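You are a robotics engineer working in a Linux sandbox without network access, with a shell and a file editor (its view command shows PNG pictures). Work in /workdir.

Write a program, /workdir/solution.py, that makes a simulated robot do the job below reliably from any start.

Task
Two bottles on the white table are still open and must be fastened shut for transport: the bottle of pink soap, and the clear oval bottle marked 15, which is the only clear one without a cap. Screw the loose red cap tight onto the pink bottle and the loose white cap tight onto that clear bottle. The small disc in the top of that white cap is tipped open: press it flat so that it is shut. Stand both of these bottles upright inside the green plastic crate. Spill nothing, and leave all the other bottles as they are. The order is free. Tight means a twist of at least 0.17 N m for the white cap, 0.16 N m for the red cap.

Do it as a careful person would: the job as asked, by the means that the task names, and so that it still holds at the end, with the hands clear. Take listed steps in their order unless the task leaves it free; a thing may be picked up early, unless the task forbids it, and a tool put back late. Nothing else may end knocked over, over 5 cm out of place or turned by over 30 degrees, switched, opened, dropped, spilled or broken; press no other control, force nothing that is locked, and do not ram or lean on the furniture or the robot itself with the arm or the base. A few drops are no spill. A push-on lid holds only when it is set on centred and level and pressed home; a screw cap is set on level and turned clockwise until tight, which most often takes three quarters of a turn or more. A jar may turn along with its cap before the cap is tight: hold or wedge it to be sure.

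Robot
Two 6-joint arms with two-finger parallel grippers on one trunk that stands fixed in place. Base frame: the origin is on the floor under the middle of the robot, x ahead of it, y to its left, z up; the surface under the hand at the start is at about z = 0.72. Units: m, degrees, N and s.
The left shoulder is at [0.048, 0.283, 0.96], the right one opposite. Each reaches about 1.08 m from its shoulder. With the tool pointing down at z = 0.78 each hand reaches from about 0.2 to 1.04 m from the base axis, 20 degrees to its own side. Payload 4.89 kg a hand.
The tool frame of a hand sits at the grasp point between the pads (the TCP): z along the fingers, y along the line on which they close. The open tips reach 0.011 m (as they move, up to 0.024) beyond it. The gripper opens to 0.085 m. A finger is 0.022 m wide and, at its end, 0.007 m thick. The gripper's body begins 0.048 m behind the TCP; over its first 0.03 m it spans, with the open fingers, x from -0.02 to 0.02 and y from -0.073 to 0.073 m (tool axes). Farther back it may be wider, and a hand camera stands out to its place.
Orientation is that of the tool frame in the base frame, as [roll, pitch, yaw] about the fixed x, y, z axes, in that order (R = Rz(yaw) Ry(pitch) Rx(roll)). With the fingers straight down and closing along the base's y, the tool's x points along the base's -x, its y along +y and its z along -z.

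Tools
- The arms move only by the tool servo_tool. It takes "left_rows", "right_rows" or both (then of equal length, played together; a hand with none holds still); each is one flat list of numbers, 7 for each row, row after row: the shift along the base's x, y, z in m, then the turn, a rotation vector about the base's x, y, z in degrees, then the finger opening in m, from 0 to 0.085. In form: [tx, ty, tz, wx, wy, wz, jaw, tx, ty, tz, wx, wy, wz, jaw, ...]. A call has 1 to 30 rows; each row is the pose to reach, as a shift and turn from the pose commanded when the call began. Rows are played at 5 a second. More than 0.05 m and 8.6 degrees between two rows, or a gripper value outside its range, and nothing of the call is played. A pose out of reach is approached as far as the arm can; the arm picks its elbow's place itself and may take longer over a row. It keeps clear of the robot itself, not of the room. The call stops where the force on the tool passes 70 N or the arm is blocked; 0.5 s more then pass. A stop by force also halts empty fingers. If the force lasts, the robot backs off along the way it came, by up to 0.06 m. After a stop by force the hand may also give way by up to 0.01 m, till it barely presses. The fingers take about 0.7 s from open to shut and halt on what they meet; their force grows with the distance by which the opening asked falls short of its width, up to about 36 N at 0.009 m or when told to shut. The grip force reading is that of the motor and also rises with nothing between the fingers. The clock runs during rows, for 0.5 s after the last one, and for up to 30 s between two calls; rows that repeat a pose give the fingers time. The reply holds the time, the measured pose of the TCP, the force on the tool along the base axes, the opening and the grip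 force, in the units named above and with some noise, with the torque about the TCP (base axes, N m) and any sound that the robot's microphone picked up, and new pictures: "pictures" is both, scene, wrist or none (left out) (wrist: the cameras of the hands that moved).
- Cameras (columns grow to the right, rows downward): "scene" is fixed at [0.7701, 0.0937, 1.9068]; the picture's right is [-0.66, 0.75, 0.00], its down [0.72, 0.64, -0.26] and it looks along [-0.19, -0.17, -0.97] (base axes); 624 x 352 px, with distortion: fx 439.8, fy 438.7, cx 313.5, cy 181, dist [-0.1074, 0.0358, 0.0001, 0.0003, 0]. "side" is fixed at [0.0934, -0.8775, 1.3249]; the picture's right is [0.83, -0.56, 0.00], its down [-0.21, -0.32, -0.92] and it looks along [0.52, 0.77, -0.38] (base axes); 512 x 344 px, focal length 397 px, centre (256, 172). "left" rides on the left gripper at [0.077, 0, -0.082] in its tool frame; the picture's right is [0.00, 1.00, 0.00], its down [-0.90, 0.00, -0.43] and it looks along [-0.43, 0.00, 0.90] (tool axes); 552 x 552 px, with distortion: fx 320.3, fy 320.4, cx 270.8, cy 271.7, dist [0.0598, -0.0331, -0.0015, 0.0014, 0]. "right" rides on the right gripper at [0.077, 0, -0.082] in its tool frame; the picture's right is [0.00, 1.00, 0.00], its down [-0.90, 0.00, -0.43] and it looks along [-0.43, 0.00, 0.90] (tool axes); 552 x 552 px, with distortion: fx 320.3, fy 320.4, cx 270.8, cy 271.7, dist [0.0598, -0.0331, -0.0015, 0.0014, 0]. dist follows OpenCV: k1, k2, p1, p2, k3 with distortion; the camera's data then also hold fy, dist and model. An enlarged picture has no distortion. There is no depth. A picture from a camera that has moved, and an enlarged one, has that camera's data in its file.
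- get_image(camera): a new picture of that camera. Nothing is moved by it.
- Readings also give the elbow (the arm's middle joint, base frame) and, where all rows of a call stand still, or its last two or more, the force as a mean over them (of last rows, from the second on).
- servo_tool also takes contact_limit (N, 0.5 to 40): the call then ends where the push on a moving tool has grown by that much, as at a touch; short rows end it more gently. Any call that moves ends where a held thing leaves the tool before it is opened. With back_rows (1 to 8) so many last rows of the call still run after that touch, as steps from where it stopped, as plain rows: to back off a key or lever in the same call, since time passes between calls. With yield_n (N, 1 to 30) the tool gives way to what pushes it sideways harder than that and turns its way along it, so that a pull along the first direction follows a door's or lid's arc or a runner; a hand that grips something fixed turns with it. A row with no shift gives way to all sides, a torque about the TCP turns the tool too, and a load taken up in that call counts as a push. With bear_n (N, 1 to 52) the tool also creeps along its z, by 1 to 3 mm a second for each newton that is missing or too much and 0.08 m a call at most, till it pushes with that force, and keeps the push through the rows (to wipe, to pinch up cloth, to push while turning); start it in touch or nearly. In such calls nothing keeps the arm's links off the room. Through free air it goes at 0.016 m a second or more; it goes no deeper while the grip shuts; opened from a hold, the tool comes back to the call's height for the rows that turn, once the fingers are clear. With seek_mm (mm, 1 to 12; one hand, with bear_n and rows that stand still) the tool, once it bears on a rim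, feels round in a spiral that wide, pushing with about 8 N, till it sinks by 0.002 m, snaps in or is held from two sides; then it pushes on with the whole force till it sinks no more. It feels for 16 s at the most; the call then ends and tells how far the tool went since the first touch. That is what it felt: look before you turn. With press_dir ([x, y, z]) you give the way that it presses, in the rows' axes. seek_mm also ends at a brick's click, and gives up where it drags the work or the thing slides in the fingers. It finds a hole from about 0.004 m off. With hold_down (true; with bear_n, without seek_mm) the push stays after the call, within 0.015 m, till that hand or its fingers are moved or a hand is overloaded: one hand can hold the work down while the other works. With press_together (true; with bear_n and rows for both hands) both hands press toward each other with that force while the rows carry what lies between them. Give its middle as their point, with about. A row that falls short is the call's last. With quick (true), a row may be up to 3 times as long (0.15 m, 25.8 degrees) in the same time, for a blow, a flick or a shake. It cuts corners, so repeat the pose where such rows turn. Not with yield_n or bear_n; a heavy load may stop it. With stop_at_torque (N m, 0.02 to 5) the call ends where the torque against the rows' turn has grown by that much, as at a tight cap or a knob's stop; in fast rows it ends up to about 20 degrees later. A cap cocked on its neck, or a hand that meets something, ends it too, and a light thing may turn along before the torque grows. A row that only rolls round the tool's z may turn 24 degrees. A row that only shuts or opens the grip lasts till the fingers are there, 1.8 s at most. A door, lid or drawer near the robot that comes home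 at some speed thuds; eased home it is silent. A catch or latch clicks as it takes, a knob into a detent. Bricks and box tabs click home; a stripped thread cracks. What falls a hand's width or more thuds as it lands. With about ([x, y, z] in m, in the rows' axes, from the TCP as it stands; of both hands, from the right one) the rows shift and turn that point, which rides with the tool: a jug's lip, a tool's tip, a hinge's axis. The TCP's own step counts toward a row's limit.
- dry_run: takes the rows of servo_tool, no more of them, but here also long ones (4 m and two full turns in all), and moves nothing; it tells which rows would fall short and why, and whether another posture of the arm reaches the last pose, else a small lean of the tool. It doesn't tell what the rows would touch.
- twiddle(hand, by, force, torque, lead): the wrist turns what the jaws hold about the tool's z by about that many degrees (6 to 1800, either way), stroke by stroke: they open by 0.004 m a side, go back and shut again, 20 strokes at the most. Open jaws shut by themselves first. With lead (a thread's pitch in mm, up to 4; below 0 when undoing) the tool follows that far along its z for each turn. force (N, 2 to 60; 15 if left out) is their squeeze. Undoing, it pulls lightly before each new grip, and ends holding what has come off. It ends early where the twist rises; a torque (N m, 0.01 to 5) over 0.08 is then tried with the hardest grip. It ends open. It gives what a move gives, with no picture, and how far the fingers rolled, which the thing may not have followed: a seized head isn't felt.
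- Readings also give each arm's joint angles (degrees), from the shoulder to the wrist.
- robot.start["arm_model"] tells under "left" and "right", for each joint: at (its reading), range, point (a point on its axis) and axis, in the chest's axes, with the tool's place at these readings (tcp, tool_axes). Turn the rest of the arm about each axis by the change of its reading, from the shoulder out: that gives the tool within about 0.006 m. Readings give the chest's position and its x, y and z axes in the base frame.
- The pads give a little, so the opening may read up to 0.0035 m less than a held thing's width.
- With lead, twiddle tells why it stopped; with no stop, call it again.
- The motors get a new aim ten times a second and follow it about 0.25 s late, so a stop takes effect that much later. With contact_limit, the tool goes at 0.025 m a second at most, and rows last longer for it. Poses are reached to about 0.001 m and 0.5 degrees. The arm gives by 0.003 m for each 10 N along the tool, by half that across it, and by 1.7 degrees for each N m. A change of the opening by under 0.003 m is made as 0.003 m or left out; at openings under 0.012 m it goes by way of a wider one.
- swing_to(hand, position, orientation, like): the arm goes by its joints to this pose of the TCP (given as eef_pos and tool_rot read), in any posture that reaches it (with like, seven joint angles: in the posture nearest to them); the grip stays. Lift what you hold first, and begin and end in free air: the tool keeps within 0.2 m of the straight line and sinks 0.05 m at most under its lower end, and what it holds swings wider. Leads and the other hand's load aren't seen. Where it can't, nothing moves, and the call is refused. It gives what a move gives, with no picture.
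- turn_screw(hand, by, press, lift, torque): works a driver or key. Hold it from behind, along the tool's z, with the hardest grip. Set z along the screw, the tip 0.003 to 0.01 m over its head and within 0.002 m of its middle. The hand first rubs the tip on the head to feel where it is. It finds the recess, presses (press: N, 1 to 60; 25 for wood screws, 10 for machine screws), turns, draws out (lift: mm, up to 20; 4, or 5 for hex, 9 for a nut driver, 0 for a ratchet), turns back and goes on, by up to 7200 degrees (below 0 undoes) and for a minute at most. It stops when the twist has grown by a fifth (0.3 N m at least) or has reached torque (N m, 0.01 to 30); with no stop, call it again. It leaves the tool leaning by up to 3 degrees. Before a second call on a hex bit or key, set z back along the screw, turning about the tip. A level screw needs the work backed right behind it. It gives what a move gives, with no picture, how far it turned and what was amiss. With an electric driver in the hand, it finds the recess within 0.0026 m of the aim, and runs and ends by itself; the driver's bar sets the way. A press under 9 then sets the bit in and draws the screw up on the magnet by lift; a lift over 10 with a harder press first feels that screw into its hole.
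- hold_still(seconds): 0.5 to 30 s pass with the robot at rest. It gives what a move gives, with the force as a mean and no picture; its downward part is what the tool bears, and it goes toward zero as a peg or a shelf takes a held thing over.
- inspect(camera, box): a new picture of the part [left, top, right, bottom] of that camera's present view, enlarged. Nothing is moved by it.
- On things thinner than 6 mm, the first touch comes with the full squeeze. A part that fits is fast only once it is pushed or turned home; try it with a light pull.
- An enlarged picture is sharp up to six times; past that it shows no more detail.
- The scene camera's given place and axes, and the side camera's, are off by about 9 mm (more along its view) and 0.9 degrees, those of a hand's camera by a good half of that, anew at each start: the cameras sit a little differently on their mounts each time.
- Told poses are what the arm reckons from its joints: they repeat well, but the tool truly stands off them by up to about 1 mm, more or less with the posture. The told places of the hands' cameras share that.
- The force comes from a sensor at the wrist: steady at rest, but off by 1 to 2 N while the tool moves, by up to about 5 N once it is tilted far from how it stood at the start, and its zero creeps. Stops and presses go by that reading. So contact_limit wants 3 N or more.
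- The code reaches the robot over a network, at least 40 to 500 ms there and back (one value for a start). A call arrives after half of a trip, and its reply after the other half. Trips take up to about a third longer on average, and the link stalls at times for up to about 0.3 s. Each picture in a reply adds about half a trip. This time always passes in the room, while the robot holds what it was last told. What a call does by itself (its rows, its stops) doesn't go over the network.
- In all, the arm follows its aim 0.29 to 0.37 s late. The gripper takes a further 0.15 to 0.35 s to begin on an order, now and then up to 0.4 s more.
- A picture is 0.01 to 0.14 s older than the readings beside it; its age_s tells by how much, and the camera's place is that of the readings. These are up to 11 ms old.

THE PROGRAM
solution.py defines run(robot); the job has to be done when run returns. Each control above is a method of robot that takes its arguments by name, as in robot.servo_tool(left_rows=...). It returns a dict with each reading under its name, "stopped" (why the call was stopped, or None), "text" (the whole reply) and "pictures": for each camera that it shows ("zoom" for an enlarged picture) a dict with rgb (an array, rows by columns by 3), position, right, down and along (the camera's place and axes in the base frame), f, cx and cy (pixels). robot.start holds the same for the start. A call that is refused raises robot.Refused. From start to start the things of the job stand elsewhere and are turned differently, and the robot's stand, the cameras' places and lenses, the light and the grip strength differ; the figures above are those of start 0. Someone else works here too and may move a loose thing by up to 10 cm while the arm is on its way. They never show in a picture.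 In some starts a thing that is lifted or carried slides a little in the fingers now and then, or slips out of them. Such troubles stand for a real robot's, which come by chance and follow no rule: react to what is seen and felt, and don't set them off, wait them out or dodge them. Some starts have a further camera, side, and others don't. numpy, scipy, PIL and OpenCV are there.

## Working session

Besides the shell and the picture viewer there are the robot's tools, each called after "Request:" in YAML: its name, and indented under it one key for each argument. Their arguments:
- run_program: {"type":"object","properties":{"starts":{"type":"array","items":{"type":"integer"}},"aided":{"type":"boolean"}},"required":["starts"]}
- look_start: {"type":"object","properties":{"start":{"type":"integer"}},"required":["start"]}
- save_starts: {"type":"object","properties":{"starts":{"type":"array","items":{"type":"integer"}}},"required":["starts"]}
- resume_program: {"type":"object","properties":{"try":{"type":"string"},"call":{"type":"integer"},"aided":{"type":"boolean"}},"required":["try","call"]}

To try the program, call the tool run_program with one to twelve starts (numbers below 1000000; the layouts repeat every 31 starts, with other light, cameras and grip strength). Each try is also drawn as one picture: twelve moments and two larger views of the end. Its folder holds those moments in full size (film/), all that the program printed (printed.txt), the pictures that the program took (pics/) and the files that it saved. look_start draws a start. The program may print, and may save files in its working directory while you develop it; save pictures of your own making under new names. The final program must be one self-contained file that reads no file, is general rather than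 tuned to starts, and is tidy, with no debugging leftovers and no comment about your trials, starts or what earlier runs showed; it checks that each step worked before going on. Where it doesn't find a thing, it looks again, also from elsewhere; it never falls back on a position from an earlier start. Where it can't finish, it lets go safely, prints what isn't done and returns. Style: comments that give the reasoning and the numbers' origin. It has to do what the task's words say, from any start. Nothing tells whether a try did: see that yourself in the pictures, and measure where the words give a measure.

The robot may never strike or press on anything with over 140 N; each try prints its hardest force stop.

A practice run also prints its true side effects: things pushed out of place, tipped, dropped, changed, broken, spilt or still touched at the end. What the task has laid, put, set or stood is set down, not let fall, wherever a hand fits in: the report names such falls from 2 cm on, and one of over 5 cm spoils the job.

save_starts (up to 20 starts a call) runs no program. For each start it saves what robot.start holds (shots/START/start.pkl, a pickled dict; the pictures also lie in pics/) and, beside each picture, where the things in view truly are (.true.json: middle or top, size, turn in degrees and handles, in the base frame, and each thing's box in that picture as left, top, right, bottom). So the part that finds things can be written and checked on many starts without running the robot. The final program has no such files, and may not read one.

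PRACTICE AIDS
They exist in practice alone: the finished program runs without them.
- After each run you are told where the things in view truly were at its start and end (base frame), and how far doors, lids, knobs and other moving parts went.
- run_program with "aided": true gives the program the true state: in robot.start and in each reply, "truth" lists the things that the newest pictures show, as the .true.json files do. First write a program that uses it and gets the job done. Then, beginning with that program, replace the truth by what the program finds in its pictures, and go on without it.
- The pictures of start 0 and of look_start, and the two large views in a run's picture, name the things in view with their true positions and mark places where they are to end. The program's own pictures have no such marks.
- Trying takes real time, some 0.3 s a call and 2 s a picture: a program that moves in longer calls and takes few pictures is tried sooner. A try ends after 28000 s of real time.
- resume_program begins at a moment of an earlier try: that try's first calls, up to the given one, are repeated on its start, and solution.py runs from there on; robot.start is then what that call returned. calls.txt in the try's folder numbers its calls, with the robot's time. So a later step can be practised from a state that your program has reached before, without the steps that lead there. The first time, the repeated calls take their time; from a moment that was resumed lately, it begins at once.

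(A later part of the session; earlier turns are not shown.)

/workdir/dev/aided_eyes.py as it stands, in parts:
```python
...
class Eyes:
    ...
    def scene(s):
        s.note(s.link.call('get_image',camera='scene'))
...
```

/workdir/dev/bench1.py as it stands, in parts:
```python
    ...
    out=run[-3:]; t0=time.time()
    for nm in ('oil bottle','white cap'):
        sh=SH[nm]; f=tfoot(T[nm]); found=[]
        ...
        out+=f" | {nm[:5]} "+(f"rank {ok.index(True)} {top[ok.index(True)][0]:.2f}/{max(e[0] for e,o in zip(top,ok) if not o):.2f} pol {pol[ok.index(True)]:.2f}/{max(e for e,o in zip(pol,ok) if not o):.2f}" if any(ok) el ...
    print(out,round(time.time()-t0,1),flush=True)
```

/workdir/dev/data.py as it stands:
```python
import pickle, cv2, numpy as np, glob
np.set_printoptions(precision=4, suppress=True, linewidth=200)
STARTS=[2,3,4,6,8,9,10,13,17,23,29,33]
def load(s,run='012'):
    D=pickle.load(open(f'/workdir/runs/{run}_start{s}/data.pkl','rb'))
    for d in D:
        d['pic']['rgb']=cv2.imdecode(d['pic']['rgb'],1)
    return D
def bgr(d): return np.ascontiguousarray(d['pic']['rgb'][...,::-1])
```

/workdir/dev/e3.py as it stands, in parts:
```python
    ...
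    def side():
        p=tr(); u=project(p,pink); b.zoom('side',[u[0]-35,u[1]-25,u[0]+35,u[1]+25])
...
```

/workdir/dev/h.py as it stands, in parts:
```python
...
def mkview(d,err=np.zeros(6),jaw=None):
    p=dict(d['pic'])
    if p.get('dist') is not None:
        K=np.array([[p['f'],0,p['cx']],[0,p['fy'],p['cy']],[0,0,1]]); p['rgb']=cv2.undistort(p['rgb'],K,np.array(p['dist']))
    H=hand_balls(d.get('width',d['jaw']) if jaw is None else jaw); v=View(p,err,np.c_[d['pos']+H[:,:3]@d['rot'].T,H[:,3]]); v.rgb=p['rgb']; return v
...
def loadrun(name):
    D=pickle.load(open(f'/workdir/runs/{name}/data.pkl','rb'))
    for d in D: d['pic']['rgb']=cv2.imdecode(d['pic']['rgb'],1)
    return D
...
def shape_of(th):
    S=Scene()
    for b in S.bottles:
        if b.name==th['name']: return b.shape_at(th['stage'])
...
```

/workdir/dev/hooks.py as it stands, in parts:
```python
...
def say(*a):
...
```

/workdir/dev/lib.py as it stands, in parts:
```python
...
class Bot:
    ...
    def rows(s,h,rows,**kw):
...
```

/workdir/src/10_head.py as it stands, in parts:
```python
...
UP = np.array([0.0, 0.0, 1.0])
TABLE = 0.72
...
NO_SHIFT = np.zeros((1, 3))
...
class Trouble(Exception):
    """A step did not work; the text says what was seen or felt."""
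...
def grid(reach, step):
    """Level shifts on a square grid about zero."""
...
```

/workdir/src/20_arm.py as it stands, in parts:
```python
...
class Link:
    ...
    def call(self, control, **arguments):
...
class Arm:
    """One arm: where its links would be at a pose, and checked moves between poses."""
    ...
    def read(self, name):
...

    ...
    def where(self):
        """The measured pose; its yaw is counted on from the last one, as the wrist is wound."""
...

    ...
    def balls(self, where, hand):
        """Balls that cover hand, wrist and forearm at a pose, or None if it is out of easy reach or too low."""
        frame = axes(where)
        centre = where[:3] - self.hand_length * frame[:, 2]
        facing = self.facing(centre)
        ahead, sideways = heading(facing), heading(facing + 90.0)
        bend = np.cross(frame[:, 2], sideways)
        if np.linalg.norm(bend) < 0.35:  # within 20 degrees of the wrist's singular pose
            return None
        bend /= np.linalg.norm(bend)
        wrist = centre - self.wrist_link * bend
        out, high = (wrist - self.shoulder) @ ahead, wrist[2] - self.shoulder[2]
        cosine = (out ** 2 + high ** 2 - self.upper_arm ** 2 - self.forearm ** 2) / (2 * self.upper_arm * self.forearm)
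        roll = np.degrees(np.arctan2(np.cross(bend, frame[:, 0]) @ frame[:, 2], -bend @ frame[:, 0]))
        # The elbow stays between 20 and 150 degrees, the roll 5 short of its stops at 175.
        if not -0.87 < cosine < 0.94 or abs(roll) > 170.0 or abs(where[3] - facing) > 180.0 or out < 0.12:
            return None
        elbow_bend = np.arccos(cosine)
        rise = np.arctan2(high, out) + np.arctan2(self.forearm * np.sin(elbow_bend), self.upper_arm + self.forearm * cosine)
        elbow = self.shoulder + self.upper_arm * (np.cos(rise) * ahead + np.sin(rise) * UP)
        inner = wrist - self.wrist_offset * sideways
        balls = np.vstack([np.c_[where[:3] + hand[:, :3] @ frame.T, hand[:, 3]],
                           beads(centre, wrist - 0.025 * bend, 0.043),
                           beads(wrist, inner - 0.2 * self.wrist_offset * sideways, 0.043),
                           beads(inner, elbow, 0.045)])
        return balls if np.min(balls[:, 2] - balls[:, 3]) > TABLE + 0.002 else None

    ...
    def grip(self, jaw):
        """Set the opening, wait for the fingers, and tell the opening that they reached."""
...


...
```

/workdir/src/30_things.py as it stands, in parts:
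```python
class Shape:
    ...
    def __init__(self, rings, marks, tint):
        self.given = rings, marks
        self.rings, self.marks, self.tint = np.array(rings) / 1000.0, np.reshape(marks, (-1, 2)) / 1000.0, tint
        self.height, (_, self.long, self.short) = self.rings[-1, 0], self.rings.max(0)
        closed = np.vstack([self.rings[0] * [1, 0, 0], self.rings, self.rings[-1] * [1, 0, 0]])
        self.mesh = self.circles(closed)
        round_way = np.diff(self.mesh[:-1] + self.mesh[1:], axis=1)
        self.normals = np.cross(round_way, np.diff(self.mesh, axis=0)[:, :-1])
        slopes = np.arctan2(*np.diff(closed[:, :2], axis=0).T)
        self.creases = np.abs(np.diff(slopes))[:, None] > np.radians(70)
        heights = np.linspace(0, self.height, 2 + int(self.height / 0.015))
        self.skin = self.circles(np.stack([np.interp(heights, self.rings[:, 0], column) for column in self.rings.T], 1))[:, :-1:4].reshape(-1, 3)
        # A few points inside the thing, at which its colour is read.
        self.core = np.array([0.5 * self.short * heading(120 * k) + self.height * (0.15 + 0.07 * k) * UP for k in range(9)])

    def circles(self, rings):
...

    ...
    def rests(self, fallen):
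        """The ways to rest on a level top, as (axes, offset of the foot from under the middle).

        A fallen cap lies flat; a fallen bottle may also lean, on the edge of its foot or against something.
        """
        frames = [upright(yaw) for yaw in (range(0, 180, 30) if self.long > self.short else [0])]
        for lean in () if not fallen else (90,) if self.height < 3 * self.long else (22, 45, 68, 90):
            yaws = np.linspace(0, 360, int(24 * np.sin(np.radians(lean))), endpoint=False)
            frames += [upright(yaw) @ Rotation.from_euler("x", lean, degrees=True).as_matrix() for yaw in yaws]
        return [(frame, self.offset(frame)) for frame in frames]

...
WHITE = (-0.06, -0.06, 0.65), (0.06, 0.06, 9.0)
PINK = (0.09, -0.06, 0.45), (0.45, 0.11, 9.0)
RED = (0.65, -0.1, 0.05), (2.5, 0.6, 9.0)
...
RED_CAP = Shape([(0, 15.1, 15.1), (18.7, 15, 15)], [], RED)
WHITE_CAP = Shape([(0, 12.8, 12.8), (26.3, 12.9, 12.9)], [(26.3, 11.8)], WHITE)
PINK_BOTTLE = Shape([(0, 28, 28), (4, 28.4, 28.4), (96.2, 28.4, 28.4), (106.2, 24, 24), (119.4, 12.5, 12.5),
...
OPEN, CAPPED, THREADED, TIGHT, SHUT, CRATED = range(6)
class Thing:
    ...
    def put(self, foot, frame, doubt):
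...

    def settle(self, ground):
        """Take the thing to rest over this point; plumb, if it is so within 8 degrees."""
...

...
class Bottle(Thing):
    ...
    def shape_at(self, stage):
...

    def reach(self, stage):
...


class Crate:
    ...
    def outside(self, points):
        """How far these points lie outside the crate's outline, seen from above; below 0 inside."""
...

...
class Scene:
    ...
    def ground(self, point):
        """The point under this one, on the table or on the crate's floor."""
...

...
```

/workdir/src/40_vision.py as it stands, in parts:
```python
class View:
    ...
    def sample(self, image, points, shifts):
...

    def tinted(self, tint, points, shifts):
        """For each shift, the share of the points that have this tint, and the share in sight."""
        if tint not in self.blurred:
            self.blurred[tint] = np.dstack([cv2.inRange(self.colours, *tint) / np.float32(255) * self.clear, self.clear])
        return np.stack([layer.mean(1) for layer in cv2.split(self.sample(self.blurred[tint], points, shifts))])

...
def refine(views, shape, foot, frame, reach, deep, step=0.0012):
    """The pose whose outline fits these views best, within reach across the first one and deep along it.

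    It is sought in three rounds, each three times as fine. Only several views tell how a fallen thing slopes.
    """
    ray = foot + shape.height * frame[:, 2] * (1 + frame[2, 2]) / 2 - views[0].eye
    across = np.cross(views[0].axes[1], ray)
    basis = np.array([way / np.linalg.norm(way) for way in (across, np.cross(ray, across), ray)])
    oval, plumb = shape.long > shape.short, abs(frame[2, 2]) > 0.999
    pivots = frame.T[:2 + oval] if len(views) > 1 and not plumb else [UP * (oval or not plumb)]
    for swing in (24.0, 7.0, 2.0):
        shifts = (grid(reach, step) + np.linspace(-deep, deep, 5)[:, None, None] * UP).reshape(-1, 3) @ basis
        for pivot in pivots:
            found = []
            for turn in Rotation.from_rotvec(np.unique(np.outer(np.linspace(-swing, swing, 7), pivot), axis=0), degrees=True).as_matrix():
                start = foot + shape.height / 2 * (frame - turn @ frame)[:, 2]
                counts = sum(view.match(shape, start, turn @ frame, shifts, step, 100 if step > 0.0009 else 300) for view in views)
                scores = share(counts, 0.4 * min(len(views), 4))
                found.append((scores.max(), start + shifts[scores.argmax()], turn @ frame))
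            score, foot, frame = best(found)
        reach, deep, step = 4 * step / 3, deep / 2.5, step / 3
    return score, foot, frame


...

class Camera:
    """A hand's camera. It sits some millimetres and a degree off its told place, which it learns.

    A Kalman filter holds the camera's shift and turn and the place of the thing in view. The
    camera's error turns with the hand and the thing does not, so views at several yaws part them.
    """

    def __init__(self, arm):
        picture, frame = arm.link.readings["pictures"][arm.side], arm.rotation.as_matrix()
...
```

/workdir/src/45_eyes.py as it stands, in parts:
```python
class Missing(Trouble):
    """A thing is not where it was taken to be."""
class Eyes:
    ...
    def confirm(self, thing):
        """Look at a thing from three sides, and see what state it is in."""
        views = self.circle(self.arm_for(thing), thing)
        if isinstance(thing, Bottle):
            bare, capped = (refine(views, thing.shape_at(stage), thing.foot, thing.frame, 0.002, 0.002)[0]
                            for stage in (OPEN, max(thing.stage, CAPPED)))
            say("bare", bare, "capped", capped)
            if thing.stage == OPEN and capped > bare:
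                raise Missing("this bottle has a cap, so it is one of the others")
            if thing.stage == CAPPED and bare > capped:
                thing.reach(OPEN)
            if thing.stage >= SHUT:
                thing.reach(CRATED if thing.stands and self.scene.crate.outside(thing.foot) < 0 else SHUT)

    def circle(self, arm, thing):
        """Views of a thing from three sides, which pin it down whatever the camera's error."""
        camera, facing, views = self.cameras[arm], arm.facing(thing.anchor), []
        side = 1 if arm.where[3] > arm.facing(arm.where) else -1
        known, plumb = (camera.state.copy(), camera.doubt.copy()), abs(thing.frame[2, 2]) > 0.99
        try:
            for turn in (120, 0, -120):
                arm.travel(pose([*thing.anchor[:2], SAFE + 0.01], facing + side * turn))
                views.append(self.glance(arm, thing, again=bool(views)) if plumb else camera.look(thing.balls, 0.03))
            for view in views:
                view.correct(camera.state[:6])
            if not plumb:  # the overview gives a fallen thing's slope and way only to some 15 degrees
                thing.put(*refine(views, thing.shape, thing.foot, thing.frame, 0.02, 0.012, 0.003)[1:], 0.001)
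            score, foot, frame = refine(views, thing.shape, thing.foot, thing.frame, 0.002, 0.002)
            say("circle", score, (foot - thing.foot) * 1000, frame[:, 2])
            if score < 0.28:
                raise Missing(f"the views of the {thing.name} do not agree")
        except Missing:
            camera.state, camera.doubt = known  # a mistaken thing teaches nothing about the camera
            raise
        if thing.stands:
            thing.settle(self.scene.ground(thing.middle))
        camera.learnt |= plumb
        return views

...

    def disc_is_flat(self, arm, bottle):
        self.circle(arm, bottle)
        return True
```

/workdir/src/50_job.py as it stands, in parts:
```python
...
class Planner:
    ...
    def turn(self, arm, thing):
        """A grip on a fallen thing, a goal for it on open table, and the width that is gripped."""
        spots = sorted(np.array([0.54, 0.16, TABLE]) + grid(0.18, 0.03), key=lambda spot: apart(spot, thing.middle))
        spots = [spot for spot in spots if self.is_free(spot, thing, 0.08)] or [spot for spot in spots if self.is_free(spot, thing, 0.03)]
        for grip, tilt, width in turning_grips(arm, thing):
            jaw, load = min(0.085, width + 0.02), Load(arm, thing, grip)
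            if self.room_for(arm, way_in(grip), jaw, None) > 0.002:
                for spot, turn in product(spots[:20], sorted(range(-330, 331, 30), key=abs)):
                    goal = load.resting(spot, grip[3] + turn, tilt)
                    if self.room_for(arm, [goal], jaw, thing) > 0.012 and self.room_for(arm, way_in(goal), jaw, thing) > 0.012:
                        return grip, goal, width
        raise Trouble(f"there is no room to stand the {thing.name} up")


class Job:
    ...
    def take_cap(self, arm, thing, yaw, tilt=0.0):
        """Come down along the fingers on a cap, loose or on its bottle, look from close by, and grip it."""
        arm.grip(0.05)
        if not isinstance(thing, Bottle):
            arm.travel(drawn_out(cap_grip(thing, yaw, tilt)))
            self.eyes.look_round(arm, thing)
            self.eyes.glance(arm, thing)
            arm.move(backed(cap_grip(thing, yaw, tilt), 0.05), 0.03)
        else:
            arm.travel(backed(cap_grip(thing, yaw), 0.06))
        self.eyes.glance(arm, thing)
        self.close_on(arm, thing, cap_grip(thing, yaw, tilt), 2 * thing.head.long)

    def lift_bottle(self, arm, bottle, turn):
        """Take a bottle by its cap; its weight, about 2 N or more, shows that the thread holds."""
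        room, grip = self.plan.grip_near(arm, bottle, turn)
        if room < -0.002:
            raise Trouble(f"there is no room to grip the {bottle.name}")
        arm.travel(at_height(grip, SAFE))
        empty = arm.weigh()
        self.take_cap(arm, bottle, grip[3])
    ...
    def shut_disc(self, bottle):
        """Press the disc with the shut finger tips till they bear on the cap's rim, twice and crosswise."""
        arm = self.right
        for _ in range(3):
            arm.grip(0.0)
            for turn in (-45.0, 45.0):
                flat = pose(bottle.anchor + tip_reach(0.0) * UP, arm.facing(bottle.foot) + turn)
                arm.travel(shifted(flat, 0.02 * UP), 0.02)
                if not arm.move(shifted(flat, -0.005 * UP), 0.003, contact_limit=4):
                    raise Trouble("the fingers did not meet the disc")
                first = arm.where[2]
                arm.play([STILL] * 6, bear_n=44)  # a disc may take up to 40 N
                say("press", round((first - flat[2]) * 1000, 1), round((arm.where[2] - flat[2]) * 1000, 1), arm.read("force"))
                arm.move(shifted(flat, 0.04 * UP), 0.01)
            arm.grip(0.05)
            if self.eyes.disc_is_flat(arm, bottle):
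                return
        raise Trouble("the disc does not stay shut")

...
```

```bash
cd /workdir; python3 - <<'E'
import re
def sub(f,a,b,n=1):
    s=open(f).read(); assert s.count(a)>=1,(f,a); open(f,'w').write(s.replace(a,b) if n==0 else s.replace(a,b,n))
sub('src/20_arm.py','''        if not -0.87 < cosine < 0.94 or abs(roll) > 170.0 or abs(where[3] - facing) > 180.0 or out < 0.12:
            return None
''','''        if not -0.87 < cosine < 0.94 or abs(roll) > 170.0 or abs(where[3] - facing) > 180.0:
            return None
        if out < 0.12 or np.hypot(*wrist[:2]) < 0.24:  # the robot keeps its wrists 0.22 m from the trunk's axis
            return None
''')
sub('src/30_things.py','''        self.height, (_, self.long, self.short) = self.rings[-1, 0], self.rings.max(0)
''','''        self.height, (_, self.long, self.short) = self.rings[-1, 0], self.rings.max(0)
        self.tall = self.height > 3 * self.long
''')
sub('src/30_things.py','(90,) if self.height < 3 * self.long else (22, 45, 68, 90)','(22, 45, 68, 90) if self.tall else (90,)')
sub('src/30_things.py','''PINK = (0.09''','''SHADED_WHITE = (-0.06, -0.06, 0.4), WHITE[1]  # the hollow of a cap on its head is half as bright
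PINK = (0.09''')
sub('src/30_things.py','[(26.3, 11.8)], WHITE)','[(26.3, 11.8)], SHADED_WHITE)')
sub('src/40_vision.py','if len(views) > 1 and not plumb else','if len(views) > 1 and shape.tall and not plumb else')
sub('src/40_vision.py','Only several views tell how a fallen thing slopes.','Only several views tell how a fallen bottle slopes.')
sub('src/40_vision.py','''    def tinted(self''','''    def brightness(self, points):
        return self.sample(self.colours, points.reshape(-1, 3), NO_SHIFT)[0, :, 2]

    def tinted(self''')
sub('src/40_vision.py','''class Camera:''','''def top_is_hollow(views, cap):
    """Whether what is taken for a cap's top is its mouth.

    The mouth is under two thirds as bright as the cap's lit parts and the shut end over three
    quarters, so an end that no view shows counts as just between.
    """
    shades = []
    for outward in (-cap.frame[:, 2], cap.frame[:, 2]):
        face = cap.middle + cap.shape.height / 2 * outward
        seen = [np.median(view.brightness(face + grid(0.006, 0.003) @ cap.frame.T)) / np.percentile(view.brightness(cap.balls[:, :3]), 80)
                for view in views if (view.eye - face) @ outward > 0.1 * np.linalg.norm(view.eye - face)]
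        shades.append(np.mean(seen or 0.75))
    return shades[1] < shades[0]


def disc_is_flat(views, bottle):
    """A tipped disc shades a twelfth of the ring just inside the cap's rim by 12 % or more, a flat one by 4 % at most."""
    cap, shades = bottle.cap.shape, []
    ring = cap.circles(np.array([[cap.height, radius, radius] for radius in (0.0098, 0.0104, 0.011)]))[:, :-1]
    for view in views:
        _, foot, _ = refine([view], cap, bottle.foot + bottle.seat * UP, np.eye(3), 0.002, 0.002)
        sectors = view.brightness(foot + ring).reshape(3, 12, -1).mean((0, 2))
        shades.append(sectors.min() / np.median(sectors))
    say("disc", np.round(shades, 2))
    return np.mean(shades) > 0.92


class Camera:''')
sub('src/45_eyes.py','''        if isinstance(thing, Bottle):
            bare, capped = (refine(views, thing.shape_at(stage), thing.foot, thing.frame, 0.002, 0.002)[0]
                            for stage in (OPEN, max(thing.stage, CAPPED)))
            say("bare", bare, "capped", capped)
            if thing.stage == OPEN and capped > bare:
                raise Missing("this bottle has a cap, so it is one of the others")
            if thing.stage == CAPPED and bare > capped:
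                thing.reach(OPEN)
            if thing.stage >= SHUT:
                thing.reach(CRATED if thing.stands and self.scene.crate.outside(thing.foot) < 0 else SHUT)
''','''        if not isinstance(thing, Bottle):
            if top_is_hollow(views, thing):
                thing.put(thing.foot + thing.shape.height * thing.frame[:, 2], thing.frame * [1, -1, -1], thing.doubt)
            say("cap axis", thing.frame[:, 2])
            return
        bare, capped = (refine(views, thing.shape_at(stage), thing.foot, thing.frame, 0.002, 0.002)[0]
                        for stage in (OPEN, max(thing.stage, CAPPED)))
        say("bare", bare, "capped", capped)
        if thing.stage == OPEN and capped > bare:
            raise Missing("this bottle has a cap, so it is one of the others")
        if thing.stage == CAPPED and bare > capped:
            thing.reach(OPEN)
        if thing.stage >= SHUT and thing.stands and thing.disc and not disc_is_flat(views, thing):
            thing.reach(TIGHT)
        if thing.stage >= SHUT:
            thing.reach(CRATED if thing.stands and self.scene.crate.outside(thing.foot) < 0 else SHUT)
''')
sub('src/45_eyes.py','''        if thing.stands:
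            thing.settle(self.scene.ground(thing.middle))''','''        if plumb or not thing.shape.tall:
            thing.settle(self.scene.ground(thing.middle))''')
sub('src/45_eyes.py','''
    def disc_is_flat(self, arm, bottle):
        self.circle(arm, bottle)
        return True
''','')
sub('src/50_job.py','if self.eyes.disc_is_flat(arm, bottle):','if disc_is_flat(self.eyes.circle(arm, bottle), bottle):')
sub('src/50_job.py','''                for spot, turn in product(spots[:20], sorted(range(-330, 331, 30), key=abs)):
''','''                # A thing that can't be tilted where it lies is swung round, to come at it from another side.
                swings = [swing for swing in range(-330, 331, 30) if abs(swing) >= 90 or abs(tilt - grip[4]) > 10]
                for spot, turn in product(spots[:20], sorted(swings, key=abs)):
''')
E
cat > dev/drop.py <<'E'


# forced drops: the jaws open unknown to the program, in the middle of a call
_play = Arm.play
DROPS = []
def _dropping(self, rows, **options):
    import sys
    f = sys._getframe(1); names = []
    while f: names.append(f); f = f.f_back
    job = next((f.f_locals['self'] for f in names if isinstance(f.f_locals.get('self'), Job)), None)
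    if job and job.load and job.load.arm is self and DROPS:
        name, step, height, frac = DROPS[0]
        z = job.load.balls(self.where)[:, 2].min() - TABLE; z1 = z + rows[-1][2]
        if job.load.thing.name == name and step in [f.f_code.co_name for f in names] and len(rows) > 1 and (z1 > height if frac is None else np.hypot(*rows[-1][:2]) > 0.03):
            k = max(1, int(len(rows) * frac)) if frac else max(1, int(np.ceil(len(rows) * (height - z) / (z1 - z))))
            DROPS.pop(0); say('FORCED DROP', name, k, len(rows))
            k0 = max(0, k - 2)
            flat = [float(n) for i, row in enumerate(rows) for n in (*row, self.jaw if i < k0 else 0.06)]
            self.link.call('servo_tool', **{self.side + '_rows': flat})
            self.link.call('servo_tool', **{self.side + '_rows': [0.] * 7 * 2})
            raise Trouble('forced drop')
    return _play(self, rows, **options)
Arm.play = _dropping
E
./build.sh; grep -n "TROUBLE" runs/018_start117/trace.txt | head -3; awk '/TROUBLE/{print NR}' runs/018_start117/trace.txt | head -1 | xargs -I{} sh -c 'sed -n "$(({}-3)),{}p" runs/018_start117/trace.txt' | cut -c1-420; cd dev; python3 bench1.py 0
```

```text
1402 solution.py
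414:###  495.5 TROUBLE the right arm stopped in row 6 (right hand): the held thing left the tool; the commanded pose is now the measured one [ 0.3501  0.5494  1.2005 -0.1    -0.    ] [ 0.5831  0.0987  1.0214 34.3     0.    ]
454:###  530.0 TROUBLE the pink bottle was not found [ 0.5198  0.0977  0.9694 99.1    -0.    ] [ 0.3505 -0.5504  1.1996 -0.3    -0.1   ]
477:###  552.8 TROUBLE the pink bottle was not found [ 0.3999 -0.2395  1.1196  0.0003 -0.1   ] [ 0.3498 -0.5506  1.1996 -0.3     0.    ]
#295 493.5 right n3 [0.0, 0.0, 0.0, 0.0, 0.0, 0.0, 0.0] {} -> [0.583, 0.0983, 0.8865] [179.8, -0.3, -145.7] F[0.1, -0.1, -2.5] T[0.02, 0.01, -0.01] w0.0299 []
###  493.5 weight pink bottle 2.5
#296 495.5 right n8 [0.0, 0.0, 0.1943, -0.1652, -0.1127, 0.0, 0.0] {} -> [0.5831, 0.0987, 1.0214] [-179.8, 0.0, -145.7] F[-0.3, -0.2, 0.1] T[0.03, -0.04, -0.01] w0.0 ['stopped in row 6 (right hand): the held thing left the tool; the commanded pose is now the measured one']
###  495.5 TROUBLE the right arm stopped in row 6 (right hand): the held thing left the tool; the commanded pose is now the measured one [ 0.3501  0.5494  1.2005 -0.1    -0.    ] [ 0.5831  0.0987  1.0214 34.3     0.    ]
113 | oil b rank 0 0.29/0.20 pol 0.29/0.24 | white rank 0 0.62/0.62 pol 0.64/0.64 2.6
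114 | oil b rank 0 0.32/0.19 pol 0.31/0.25 | white rank 0 0.52/0.52 pol 0.54/0.59 2.5
115 | oil b rank 0 0.32/0.19 pol 0.32/0.21 | white rank 2 0.56/0.68 pol 0.58/0.73 2.4
116 | oil b rank 0 0.41/0.18 pol 0.40/0.21 | white rank 1 0.60/0.68 pol 0.63/0.76 2.3
117 | oil b rank 0 0.32/0.21 pol 0.37/0.29 | white rank 0 0.52/0.50 pol 0.56/0.63 2.6
118 | oil b rank 0 0.33/0.21 pol 0.32/0.19 | white rank 0 0.67/0.53 pol 0.66/0.59 3.2
119 | oil b rank 0 0.39/0.19 pol 0.37/0.21 | white rank 0 0.62/0.25 pol 0.62/0.53 3.1
120 | oil b rank 0 0.49/0.23 pol 0.47/0.23 | white rank 0 0.61/0.46 pol 0.68/0.58 2.7
121 | oil b rank 0 0.35/0.27 pol 0.36/0.31 | white rank 0 0.68/0.32 pol 0.66/0.34 2.5
122 | oil b rank 0 0.41/0.20 pol 0.47/0.20 | white rank 0 0.65/0.65 pol 0.68/0.68 2.7
123 | oil b rank 0 0.41/0.18 pol 0.46/0.23 | white rank 0 0.61/0.28 pol 0.66/0.28 3.2
124 | oil b rank 1 0.22/0.22 pol 0.25/0.27 | white rank 3 0.26/0.58 pol 0.30/0.66 2.8
```

```bash
cd /workdir/dev; sed -i "s/^places=/if h.CLIP: WHITE_CAP.tint=WHITE\nplaces=/; s/for nm in ('oil bottle','white cap')/for nm in ('white cap',)/" bench1.py; sed -i 's/^    print(out,round/    out+=str([(round(float(e[0]),2),(e[1]-f)[:2].round(2).tolist()) for e in top[:4]])+str([(np.array(T[k]["centre"])-f)[:2].round(2).tolist() for k in ("oil bottle","pink soap bottle")])\n    print(out,round/' bench1.py; python3 bench1.py 1 > /tmp/b.txt & python3 bench1.py 0; wait; cat /tmp/b.txt
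```

```text
113 | white rank 0 0.62/0.62 pol 0.64/0.64[(0.62, [-0.0, -0.0]), (0.62, [-0.01, -0.48]), (0.57, [0.08, -0.5]), (0.5, [-0.08, -0.54])][[0.21, 0.21], [0.11, -0.05]] 0.4
114 | white rank 0 0.52/0.52 pol 0.54/0.59[(0.52, [0.0, 0.0]), (0.52, [0.02, -0.36]), (0.49, [-0.02, -0.4]), (0.47, [-0.03, -0.37])][[-0.07, 0.09], [0.13, -0.18]] 0.4
115 | white rank 2 0.56/0.68 pol 0.58/0.73[(0.68, [-0.04, -0.38]), (0.65, [0.05, -0.36]), (0.56, [-0.0, -0.0]), (0.41, [-0.01, -0.5])][[-0.07, 0.08], [0.11, -0.16]] 0.4
116 | white rank 1 0.60/0.68 pol 0.63/0.76[(0.68, [-0.01, -0.42]), (0.6, [0.0, -0.0]), (0.44, [-0.01, -0.46]), (0.4, [-0.03, -0.51])][[0.06, 0.0], [0.2, -0.01]] 0.3
117 | white rank 0 0.52/0.50 pol 0.56/0.63[(0.52, [0.0, -0.0]), (0.5, [0.09, -0.42]), (0.31, [0.31, -0.37]), (0.26, [0.02, -0.6])][[0.21, -0.06], [0.09, -0.14]] 0.4
118 | white rank 0 0.67/0.53 pol 0.66/0.59[(0.67, [-0.0, -0.0]), (0.53, [0.09, -0.42]), (0.34, [0.14, -0.41]), (0.28, [0.11, -0.5])][[0.21, 0.13], [0.09, -0.06]] 0.4
119 | white rank 0 0.62/0.25 pol 0.62/0.53[(0.62, [0.0, 0.0]), (0.25, [0.02, -0.21]), (0.24, [-0.11, 0.4]), (0.24, [0.07, 0.07])][[0.08, 0.1], [0.04, -0.21]] 0.5
120 | white rank 0 0.61/0.46 pol 0.68/0.58[(0.61, [0.0, 0.0]), (0.46, [0.04, -0.58]), (0.43, [0.14, -0.51]), (0.27, [0.23, -0.5])][[-0.0, 0.11], [0.22, -0.2]] 0.4
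121 | white rank 0 0.68/0.32 pol 0.66/0.34[(0.68, [0.0, -0.0]), (0.32, [0.01, -0.32]), (0.3, [0.05, -0.3]), (0.26, [0.03, -0.4])][[0.17, 0.01], [0.18, -0.09]] 0.4
122 | white rank 0 0.65/0.65 pol 0.68/0.68[(0.65, [0.0, -0.0]), (0.65, [0.03, -0.39]), (0.62, [0.07, -0.38]), (0.47, [-0.04, -0.48])][[-0.01, -0.09], [0.08, -0.22]] 0.3
123 | white rank 0 0.61/0.28 pol 0.66/0.28[(0.61, [-0.0, -0.0]), (0.28, [-0.01, -0.02]), (0.23, [0.02, -0.55]), (0.21, [0.02, -0.47])][[0.02, 0.14], [0.1, -0.16]] 0.4
124 | white rank 3 0.26/0.58 pol 0.30/0.66[(0.58, [0.03, -0.45]), (0.36, [0.11, -0.42]), (0.29, [-0.06, 0.07]), (0.26, [0.0, 0.0])][[-0.06, 0.05], [0.18, -0.16]] 0.4
113 | white rank 0 0.62/0.20 pol 0.64/0.64[(0.62, [-0.0, -0.0]), (0.2, [0.2, 0.2]), (0.18, [0.07, -0.49]), (0.18, [0.21, 0.22])][[0.21, 0.21], [0.11, -0.05]] 0.4
114 | white rank 0 0.52/0.22 pol 0.54/0.27[(0.52, [0.0, 0.0]), (0.22, [-0.07, 0.1]), (0.2, [-0.08, -0.45]), (0.16, [-0.01, -0.02])][[-0.07, 0.09], [0.13, -0.18]] 0.4
115 | white rank 0 0.56/0.22 pol 0.58/0.40[(0.56, [-0.0, -0.0]), (0.22, [-0.06, 0.05]), (0.16, [0.08, -0.52]), (0.14, [0.29, 0.07])][[-0.07, 0.08], [0.11, -0.16]] 0.4
116 | white rank 0 0.60/0.30 pol 0.63/0.37[(0.6, [0.0, -0.0]), (0.3, [0.35, -0.5]), (0.25, [0.06, -0.01]), (0.17, [0.23, -0.06])][[0.06, 0.0], [0.2, -0.01]] 0.3
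117 | white rank 0 0.52/0.31 pol 0.56/0.37[(0.52, [0.0, -0.0]), (0.31, [0.31, -0.37]), (0.22, [-0.01, -0.45]), (0.22, [0.03, -0.65])][[0.21, -0.06], [0.09, -0.14]] 0.4
118 | white rank 0 0.67/0.24 pol 0.66/0.26[(0.67, [-0.0, -0.0]), (0.24, [-0.01, -0.02]), (0.22, [0.2, 0.13]), (0.22, [-0.0, -0.48])][[0.21, 0.13], [0.09, -0.06]] 0.4
119 | white rank 0 0.62/0.25 pol 0.62/0.32[(0.62, [0.0, 0.0]), (0.25, [0.02, -0.21]), (0.24, [0.07, 0.07]), (0.23, [-0.08, 0.41])][[0.08, 0.1], [0.04, -0.21]] 0.4
120 | white rank 0 0.61/0.25 pol 0.68/0.57[(0.61, [0.0, 0.0]), (0.25, [0.02, 0.13]), (0.18, [0.35, -0.66]), (0.17, [0.13, -0.58])][[-0.0, 0.11], [0.22, -0.2]] 0.4
121 | white rank 0 0.68/0.23 pol 0.66/0.33[(0.68, [0.0, -0.0]), (0.23, [0.17, 0.03]), (0.21, [-0.01, -0.02]), (0.18, [0.11, -0.67])][[0.17, 0.01], [0.18, -0.09]] 0.4
122 | white rank 0 0.65/0.28 pol 0.68/0.53[(0.65, [0.0, -0.0]), (0.28, [-0.02, -0.09]), (0.17, [0.01, -0.14]), (0.16, [0.29, 0.07])][[-0.01, -0.09], [0.08, -0.22]] 0.4
123 | white rank 0 0.61/0.28 pol 0.66/0.28[(0.61, [-0.0, -0.0]), (0.28, [-0.01, -0.02]), (0.21, [0.02, -0.55]), (0.2, [0.01, 0.13])][[0.02, 0.14], [0.1, -0.16]] 0.4
124 | white rank 1 0.26/0.29 pol 0.30/0.26[(0.29, [-0.06, 0.07]), (0.26, [0.0, 0.0]), (0.18, [-0.01, -0.02]), (0.15, [0.24, -0.15])][[-0.06, 0.05], [0.18, -0.16]] 0.4
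```

Request:
resume_program:
  try: "runs/018_start117"
  call: 1
  aided: true

```text
start 117: the program ran to its end; ended at 458 s after 272 calls; force stops 0; side effects: none; picture: runs/020_start117/film.png
truly, at the start (base frame, m): pink soap bottle middle [0.588, 0.076, 0.792], turned -126.0 degrees; oil bottle middle [0.711, 0.164, 0.797], turned 101.0 degrees; first oil bottle press disc middle [0.5, 0.22, 0.745], turned to 22.0 degrees (shut 0.0, open 22.0); plastic crate middle [0.681, -0.334, 0.805], turned 102.0 degrees
truly, at the end (base frame, m): pink soap bottle middle [0.588, 0.076, 0.792], turned -126.0 degrees; oil bottle middle [0.711, 0.164, 0.797], turned 101.0 degrees; first oil bottle press disc middle [0.5, 0.22, 0.745], turned to 22.0 degrees (shut 0.0, open 22.0); plastic crate middle [0.681, -0.334, 0.805], turned 102.0 degrees
truly, parts that move: first oil bottle press disc turns from 0 (shut) to 22 (open) degrees: 22 at the start, 22 to 22 on the way, 22 at the end; second oil bottle press disc turns from 0 (shut) to 22 (open) degrees: 0 at the start, 0 to 0 on the way, 0 at the end; third oil bottle press disc turns from 0 (shut) to 22 (open) degrees: 0 at the start, 0 to 0 on the way, 0 at the end; near sanitiser bottle press disc turns from 0 (shut) to 22 (open) degrees: 14 at the start, 14 to 14 on the way, 14 at the end
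Starting over from a fresh look: the left arm stopped in row 12 (left hand): the held thing left the tool; the commanded pose is now the measured one.
   t 195.8 pic 29 ['work', 'stand_up', 'carry', 'move', 'play']
Starting over from a fresh look: the red cap was not found.
   t 230.0 pic 39 ['survey', 'find']
Starting over from a fresh look: the red cap was not found.
   t 256.5 pic 46 ['survey', 'find']
Starting over from a fresh look: the red cap was not found.
   t 283.8 pic 53 ['survey', 'find']
Starting over from a fresh look: the red cap was not found.
   t 312.9 pic 60 ['survey', 'find']
Starting over from a fresh look: the red cap was not found.
   t 339.8 pic 67 ['survey', 'find']
Starting over from a fresh look: the red cap was not found.
   t 367.0 pic 74 ['survey', 'find']
Starting over from a fresh look: the red cap was not found.
   t 395.5 pic 81 ['survey', 'find']
Starting over from a fresh look: the red cap was not found.
   t 423.4 pic 88 ['survey', 'find']
Starting over from a fresh look: the red cap was not found.
   t 451.2 pic 95 ['survey', 'find']
Not done for the pink bottle: put its cap on, screw its cap down, tighten its cap, stand it in the crate.
Not done for the oval bottle: put its cap on, screw its cap down, tighten its cap, shut its disc, stand it in the crate.
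t 458.0 cpu 36 pics 95
```

```bash
cd /workdir; cut -c1-200 runs/020_start117/log.txt | head -120 | grep -v "pic.*overview"
```

```text
  14.3 crate 0.83 [ 0.67  -0.334  0.72 ] 102.0
  14.3 likely pink bottle 0.61
  14.3 candidate pink bottle [0.58  0.074 0.72 ] [0. 0. 1.]
  20.7 glance left pink bottle 0.85 [ 9.3 -2.5 -0.4] 7.0
  24.5 glance left pink bottle 0.8 [-2.8  5.6 -0.7] 5.3
  28.3 glance left pink bottle 0.82 [ 0.2 -0.3 -1.2] 0.3
  28.3 circle 0.79323643 [0. 0. 0.] [0. 0. 1.]
  28.3 bare 0.79323643 capped 0.5483206
  28.3 likely red cap 0.96
  28.3 candidate red cap [0.508 0.082 0.72 ] [0. 0. 1.]
  30.1 glance left red cap 0.94 [ 1.7 -2.4  1.4] 7.0
  32.8 glance left red cap 0.98 [0.  1.4 0. ] 1.5
  35.5 glance left red cap 0.96 [-0.4 -0.   0.5] 0.3
  35.5 circle 0.92811173 [0. 0. 0.] [0. 0. 1.]
  35.5 cap axis [-0. -0. -1.]
  35.5 likely oval bottle 0.28
  35.5 candidate oval bottle [0.712 0.162 0.72 ] [0. 0. 1.]
  39.1 glance left oval bottle 0.65 [-2.   3.1 -2.1] 7.0
  41.9 glance left oval bottle 0.61 [-0.1 -0.6  0.8] 0.6
  44.6 glance left oval bottle 0.65 [-0.8 -0.2 -1. ] 0.3
  44.6 circle 0.5938807 [ 0.0058 -0.0331  0.4203] [0. 0. 1.]
  44.6 bare 0.5938807 capped 0.3076652
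  44.6 likely white cap 0.57
  44.6 candidate white cap [0.5   0.218 0.72 ] [0. 0. 1.]
  47.4 glance left white cap 0.79 [-1.1  2.  -1.5] 7.0
  50.1 glance left white cap 0.79 [ 0.3 -0.2 -1.3] 0.5
  52.8 glance left white cap 0.81 [-0.4  0.7 -2.4] 0.3
  52.8 circle 0.7794154 [-0.0317 -0.0471  0.342 ] [0. 0. 1.]
  52.8 cap axis [0. 0. 1.]
  52.8 crate 0.85 [ 0.675 -0.339  0.72 ] 101.0
  52.8 turn red cap [-0. -0. -1.] [  0.5074   0.0931   0.7473  96.6321 -45.    ] [ 0.4521  0.0521  0.748  96.6321 45.    ]
  59.5 glance left red cap 0.87 [-0.1  0.1  0.2] 0.2
  73.8 touch down True [-0.3  0.3  0.5]
  91.3 pic 17 circle
  93.9 pic 18 circle
  96.6 pic 19 circle
  96.6 circle 0.8086815 [ 0.0785  0.0527 -0.1856] [-0.1041  0.9945 -0.007 ]
  96.6 cap axis [-0.1041  0.9945 -0.007 ]
  96.6 turn red cap [-0.1041  0.9945 -0.007 ] [  0.4481   0.0882   0.7479  95.974  -45.    ] [ 0.4514  0.057   0.7473 95.974  45.3995]
 101.3 glance left red cap 0.84 [-0.2  0.6  1.1] 1.0
 116.3 touch down True [-0.4  0.2  1.5]
 133.5 glance left red cap 1.03 [-0.9  0.9  1.2] 8.0
 136.2 glance left red cap 1.06 [-0.   0.2  1.1] 0.4
 138.8 glance left red cap 1.03 [ 0.1 -0.3  1.3] 0.3
 138.8 circle 1.0098537 [0.0318 0.0181 0.1558] [-0.  0.  1.]
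 138.8 cap axis [-0.  0. -1.]
 138.8 turn red cap [-0.  0. -1.] [  0.4564   0.0816   0.7473  52.9425 -45.    ] [ 0.4392  0.0556  0.7479 52.9425 45.    ]
 143.7 glance left red cap 0.92 [ 0.  -0.4 -0.1] 0.2
 157.8 touch down True [-0.2 -0.1  0.3]
 174.5 pic 25 circle
 177.1 pic 26 circle
 179.8 pic 27 circle
 179.8 circle 0.9011919 [-0.1007 -0.103   0.1457] [ 0.6097  0.7926 -0.0035]
 179.8 cap axis [ 0.6004  0.7997 -0.0035]
 179.8 turn red cap [ 0.6004  0.7997 -0.0035] [  0.4599   0.0843   0.7478  53.1    -45.    ] [ 0.4422  0.0596  0.7473 53.1    45.1999]
 185.0 glance left red cap 0.85 [0.3 0.  1.4] 1.0
 195.8 TROUBLE the left arm stopped in row 12 (left hand): the held thing left the tool; the commanded pose is now the measured one [ 0.4425  0.0592  0.7874 53.1838 45.201 ] [ 0.3498 -0.5495  1.2006 -
 216.5 crate 0.9 [ 0.675 -0.338  0.72 ] 101.0
 216.5 candidate pink bottle [0.587  0.0759 0.72  ] [0. 0. 1.]
 222.5 glance left pink bottle 0.9 [ 0.  -0.1  0.3] 7.0
 225.2 glance left pink bottle 0.79 [-0.1  0.  -0.4] 0.5
 227.8 glance left pink bottle 0.8 [ 0.1 -0.1  0.8] 0.3
 227.8 circle 0.80226874 [0. 0. 0.] [0. 0. 1.]
 227.8 bare 0.80226874 capped 0.5632935
 227.8 candidate red cap [0.45   0.0692 0.72  ] [ 0. -0.  1.]
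 230.0 glance left red cap 0.09 [-23.3   9.1   3.8] 7.0
 230.0 glance left red cap 0.09 [-21.8   2.3   8.4] 7.0
 230.0 glance left red cap 0.08 [-22.7  10.8   5.5] 7.0
 230.0 TROUBLE the red cap was not found [   0.4504    0.0697    0.9699 -147.3       0.    ] [ 0.3499 -0.5494  1.2005 -0.1     0.    ]
 246.6 crate 0.93 [ 0.68  -0.339  0.72 ] 102.0
 246.6 candidate pink bottle [0.5869 0.0759 0.72  ] [0. 0. 1.]
 251.2 glance left pink bottle 0.9 [ 0.1 -0.1  0.3] 7.0
 253.9 glance left pink bottle 0.78 [-0.2  0.1  0.1] 0.5
 256.5 glance left pink bottle 0.81 [-0.2 -0.  -0.1] 0.3
 256.5 circle 0.81795126 [0. 0. 0.] [0. 0. 1.]
 256.5 bare 0.81795126 capped 0.56951714
 256.5 TROUBLE the red cap was not found [   0.5876    0.0763    0.9705 -140.801    -0.1   ] [ 0.35   -0.5493  1.2006 -0.1     0.    ]
 272.2 crate 0.85 [ 0.675 -0.339  0.72 ] 101.0
 272.2 candidate pink bottle [0.5869 0.0759 0.72  ] [0. 0. 1.]
 278.4 glance left pink bottle 0.89 [-0.1 -0.   0.8] 7.0
 281.1 glance left pink bottle 0.79 [ 0.6  0.  -0.6] 0.5
 283.8 glance left pink bottle 0.81 [ 0.2 -0.5 -0.1] 0.3
 283.8 circle 0.78428704 [ 0.0066 -0.0576  0.1491] [0. 0. 1.]
 283.8 bare 0.78428704 capped 0.5601222
 283.8 TROUBLE the red cap was not found [   0.5874    0.0763    0.9701 -140.4037    0.7   ] [ 0.3499 -0.5494  1.2006 -0.1     0.    ]
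 300.6 crate 0.88 [ 0.675 -0.338  0.72 ] 101.0
 300.6 candidate pink bottle [0.587  0.0761 0.72  ] [0. 0. 1.]
 307.5 glance left pink bottle 0.88 [-0.   0.1 -0.2] 7.0
 310.2 glance left pink bottle 0.77 [-0.3 -0.2  0.1] 0.5
 312.9 glance left pink bottle 0.82 [ 0.1  0.2 -0.2] 0.3
 312.9 circle 0.8007839 [ 0.0066 -0.0029 -0.3466] [0. 0. 1.]
 312.9 bare 0.8007839 capped 0.5492046
 312.9 TROUBLE the red cap was not found [   0.5869    0.075     0.9692 -140.7939   -0.7001] [ 0.3499 -0.5494  1.2006 -0.1     0.    ]
 329.7 crate 0.93 [ 0.68  -0.339  0.72 ] 102.0
 329.7 candidate pink bottle [0.5869 0.0761 0.72  ] [0. 0. 1.]
 334.4 glance left pink bottle 0.89 [ 0.  -0.3  0.3] 7.0
```

View /workdir/runs/020_start117/film.png

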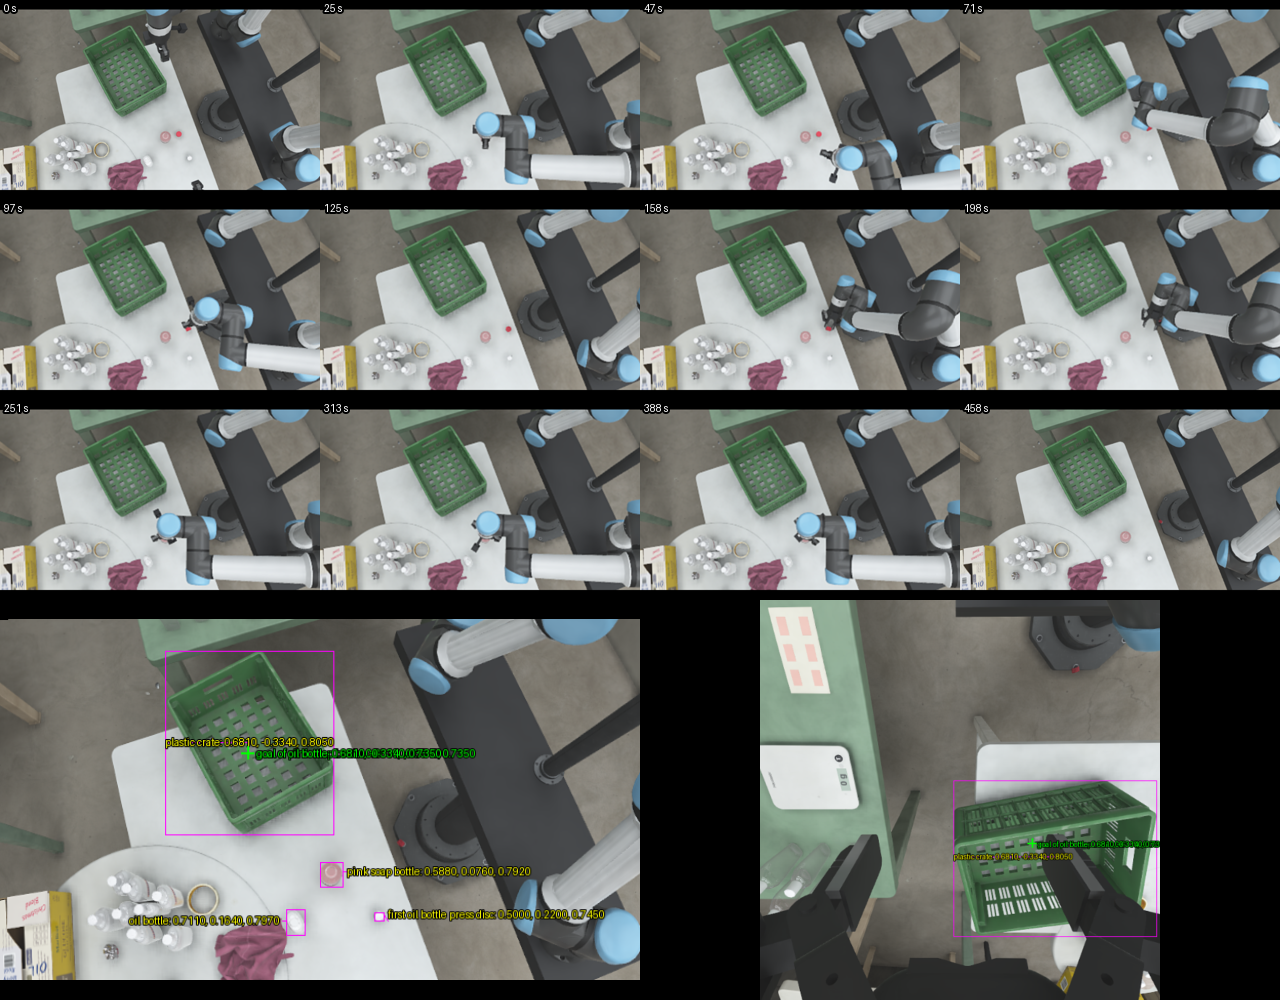

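```bash
cd /workdir/dev; cat > t22.py <<'E'
from h import *
import glob
np.set_printoptions(precision=2,suppress=True,linewidth=200)
for run in sorted(os.path.basename(x) for x in glob.glob('/workdir/runs/0[12][890]_*') if os.path.exists(x+'/data.pkl') and x.split('/')[-1][:3]!='010'):
    D=loadrun(run)
    idx=[i for i,d in enumerate(D) if d['thing'] and 'cap' in d['thing']['name'] and 'circle' in (d['by'],d['tag'])]
    out=run
    k=0
    while k<len(idx)-2:
        ii=idx[k:k+3]
        if len({D[i]['t'] for i in ii})<3 or ii[2]-ii[0]!=2: k+=1; continue
        k+=3
        V=[mkview(D[i],D[ii[2]]['err']) for i in ii]; th=D[ii[2]]['thing']; sh=shape_of(th); tr=D[ii[2]]['truth'].get(th['name'],{})
        f,fr=th['foot'],th['frame']
        if abs(fr[2,2])<0.9: _,f,fr=refine(V,sh,f,fr,0.02,0.012,0.003)
        s,f,fr=refine(V,sh,f,fr,0.002,0.002); mid=f+sh.height/2*fr[:,2]
        res=[]
        for sc,pc in ((1,80),(0.9,80)):
          for sg in (-1,1):
            c=mid+sg*sh.height/2*fr[:,2]
            r=[np.median(v.brightness(c+grid(0.006,0.003)@fr.T))/np.percentile(v.brightness(mid+sc*(f+sh.skin@fr.T-mid)),pc) for v in V if sg*(v.eye-c)@fr[:,2]>0.1*np.linalg.norm(v.eye-c)]
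            res.append(f'{np.mean(r):.2f}' if r else '-')
        out+=f" | {th['name'][:3]} {tr.get('tilt')} {' '.join(res)}"
    print(out)
E
python3 t22.py
```

```text
018_start113 | red 0 - 0.72 - 0.98 | whi 0 - 1.06 - 1.01
018_start114 | red 0 - 0.72 - 0.97 | whi 0 - 1.07 - 1.01
018_start115 | red 0 - 0.73 - 0.98 | whi 0 - 1.07 - 1.02 | whi 0 - 1.07 - 1.02 | whi 0 - 1.06 - 1.02 | whi 0 - 1.04 - 1.01 | whi 0 - 1.05 - 1.01 | whi 0 - 1.03 - 1.02 | whi 0 - 1.06 - 1.01 | whi 0 - 1.06 - 1.02 | whi 0 - 1.05 - 1.02 | whi 0 - 1.05 - 1.01
018_start116 | red 0 - 0.80 - 0.98 | whi 0 - 1.06 - 1.01
018_start117 | red 0 - 0.74 - 0.97 | whi 0 - 1.05 - 1.02
018_start118 | red 0 - 0.77 - 0.97 | whi 0 - 1.08 - 1.01
018_start119 | red 0 - 0.77 - 0.97 | whi 0 - 1.07 - 1.01 | whi 0 - 1.05 - 1.00 | whi 0 - 1.07 - 1.01 | whi 0 - nan - nan | whi 0 - 1.07 - 1.00
018_start120 | red 0 - 0.72 - 0.98 | whi 0 - 1.04 - 1.02
018_start121 | red 0 - 0.77 - 0.98 | whi 0 - 1.07 - 1.01
018_start122 | red 0 - 0.79 - 0.96 | whi 0 - 1.08 - 1.01
018_start123 | red 0 - 0.73 - 0.97 | whi 0 - 1.09 - 1.01
018_start124 | red 0 - 0.74 - 0.97 | red 0 - 0.74 - 0.97 | whi 0 - nan - nan
019_start114 | red 0 - 0.76 - 0.97 | whi 0 - 1.05 - 1.00 | red 90 - 0.39 - 0.54 | red 180 - 0.48 - 0.61 | whi 90 0.78 0.59 0.78 0.59 | whi 180 - 0.56 - 0.53
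019_start118 | red 0 - 0.74 - 0.97 | whi 0 - 1.08 - 1.01 | red 90 0.83 0.42 1.03 0.55 | whi 90 0.80 0.60 0.79 0.60 | whi 180 - 0.56 - 0.51
019_start119 | red 0 - 0.80 - 0.97 | whi 0 - 1.07 - 1.01 | red 90 - 0.41 - 0.56 | red 180 - 0.46 - 0.60 | whi 90 0.81 0.58 0.79 0.58 | whi 90 0.80 0.57 0.79 0.57
019_start124 | red 0 - 0.72 - 0.97 | whi 0 - 1.00 - 1.00 | red 90 0.89 0.40 1.26 0.55 | red 180 - 0.47 - 0.60 | whi 90 1.00 0.66 1.00 0.66 | whi 180 - 0.63 - 0.62
020_start117 | red 0 - 0.76 - 0.97 | whi 0 - 1.06 - 1.01 | red 90 0.73 - 1.03 - | red 180 - 0.48 - 0.63 | red 90 0.40 0.87 0.60 1.15/workdir/dev/t22.py:21: RuntimeWarning: invalid value encountered in scalar divide
  r=[np.median(v.brightness(c+grid(0.006,0.003)@fr.T))/np.percentile(v.brightness(mid+sc*(f+sh.skin@fr.T-mid)),pc) for v in V if sg*(v.eye-c)@fr[:,2]>0.1*np.linalg.norm(v.eye-c)]
```

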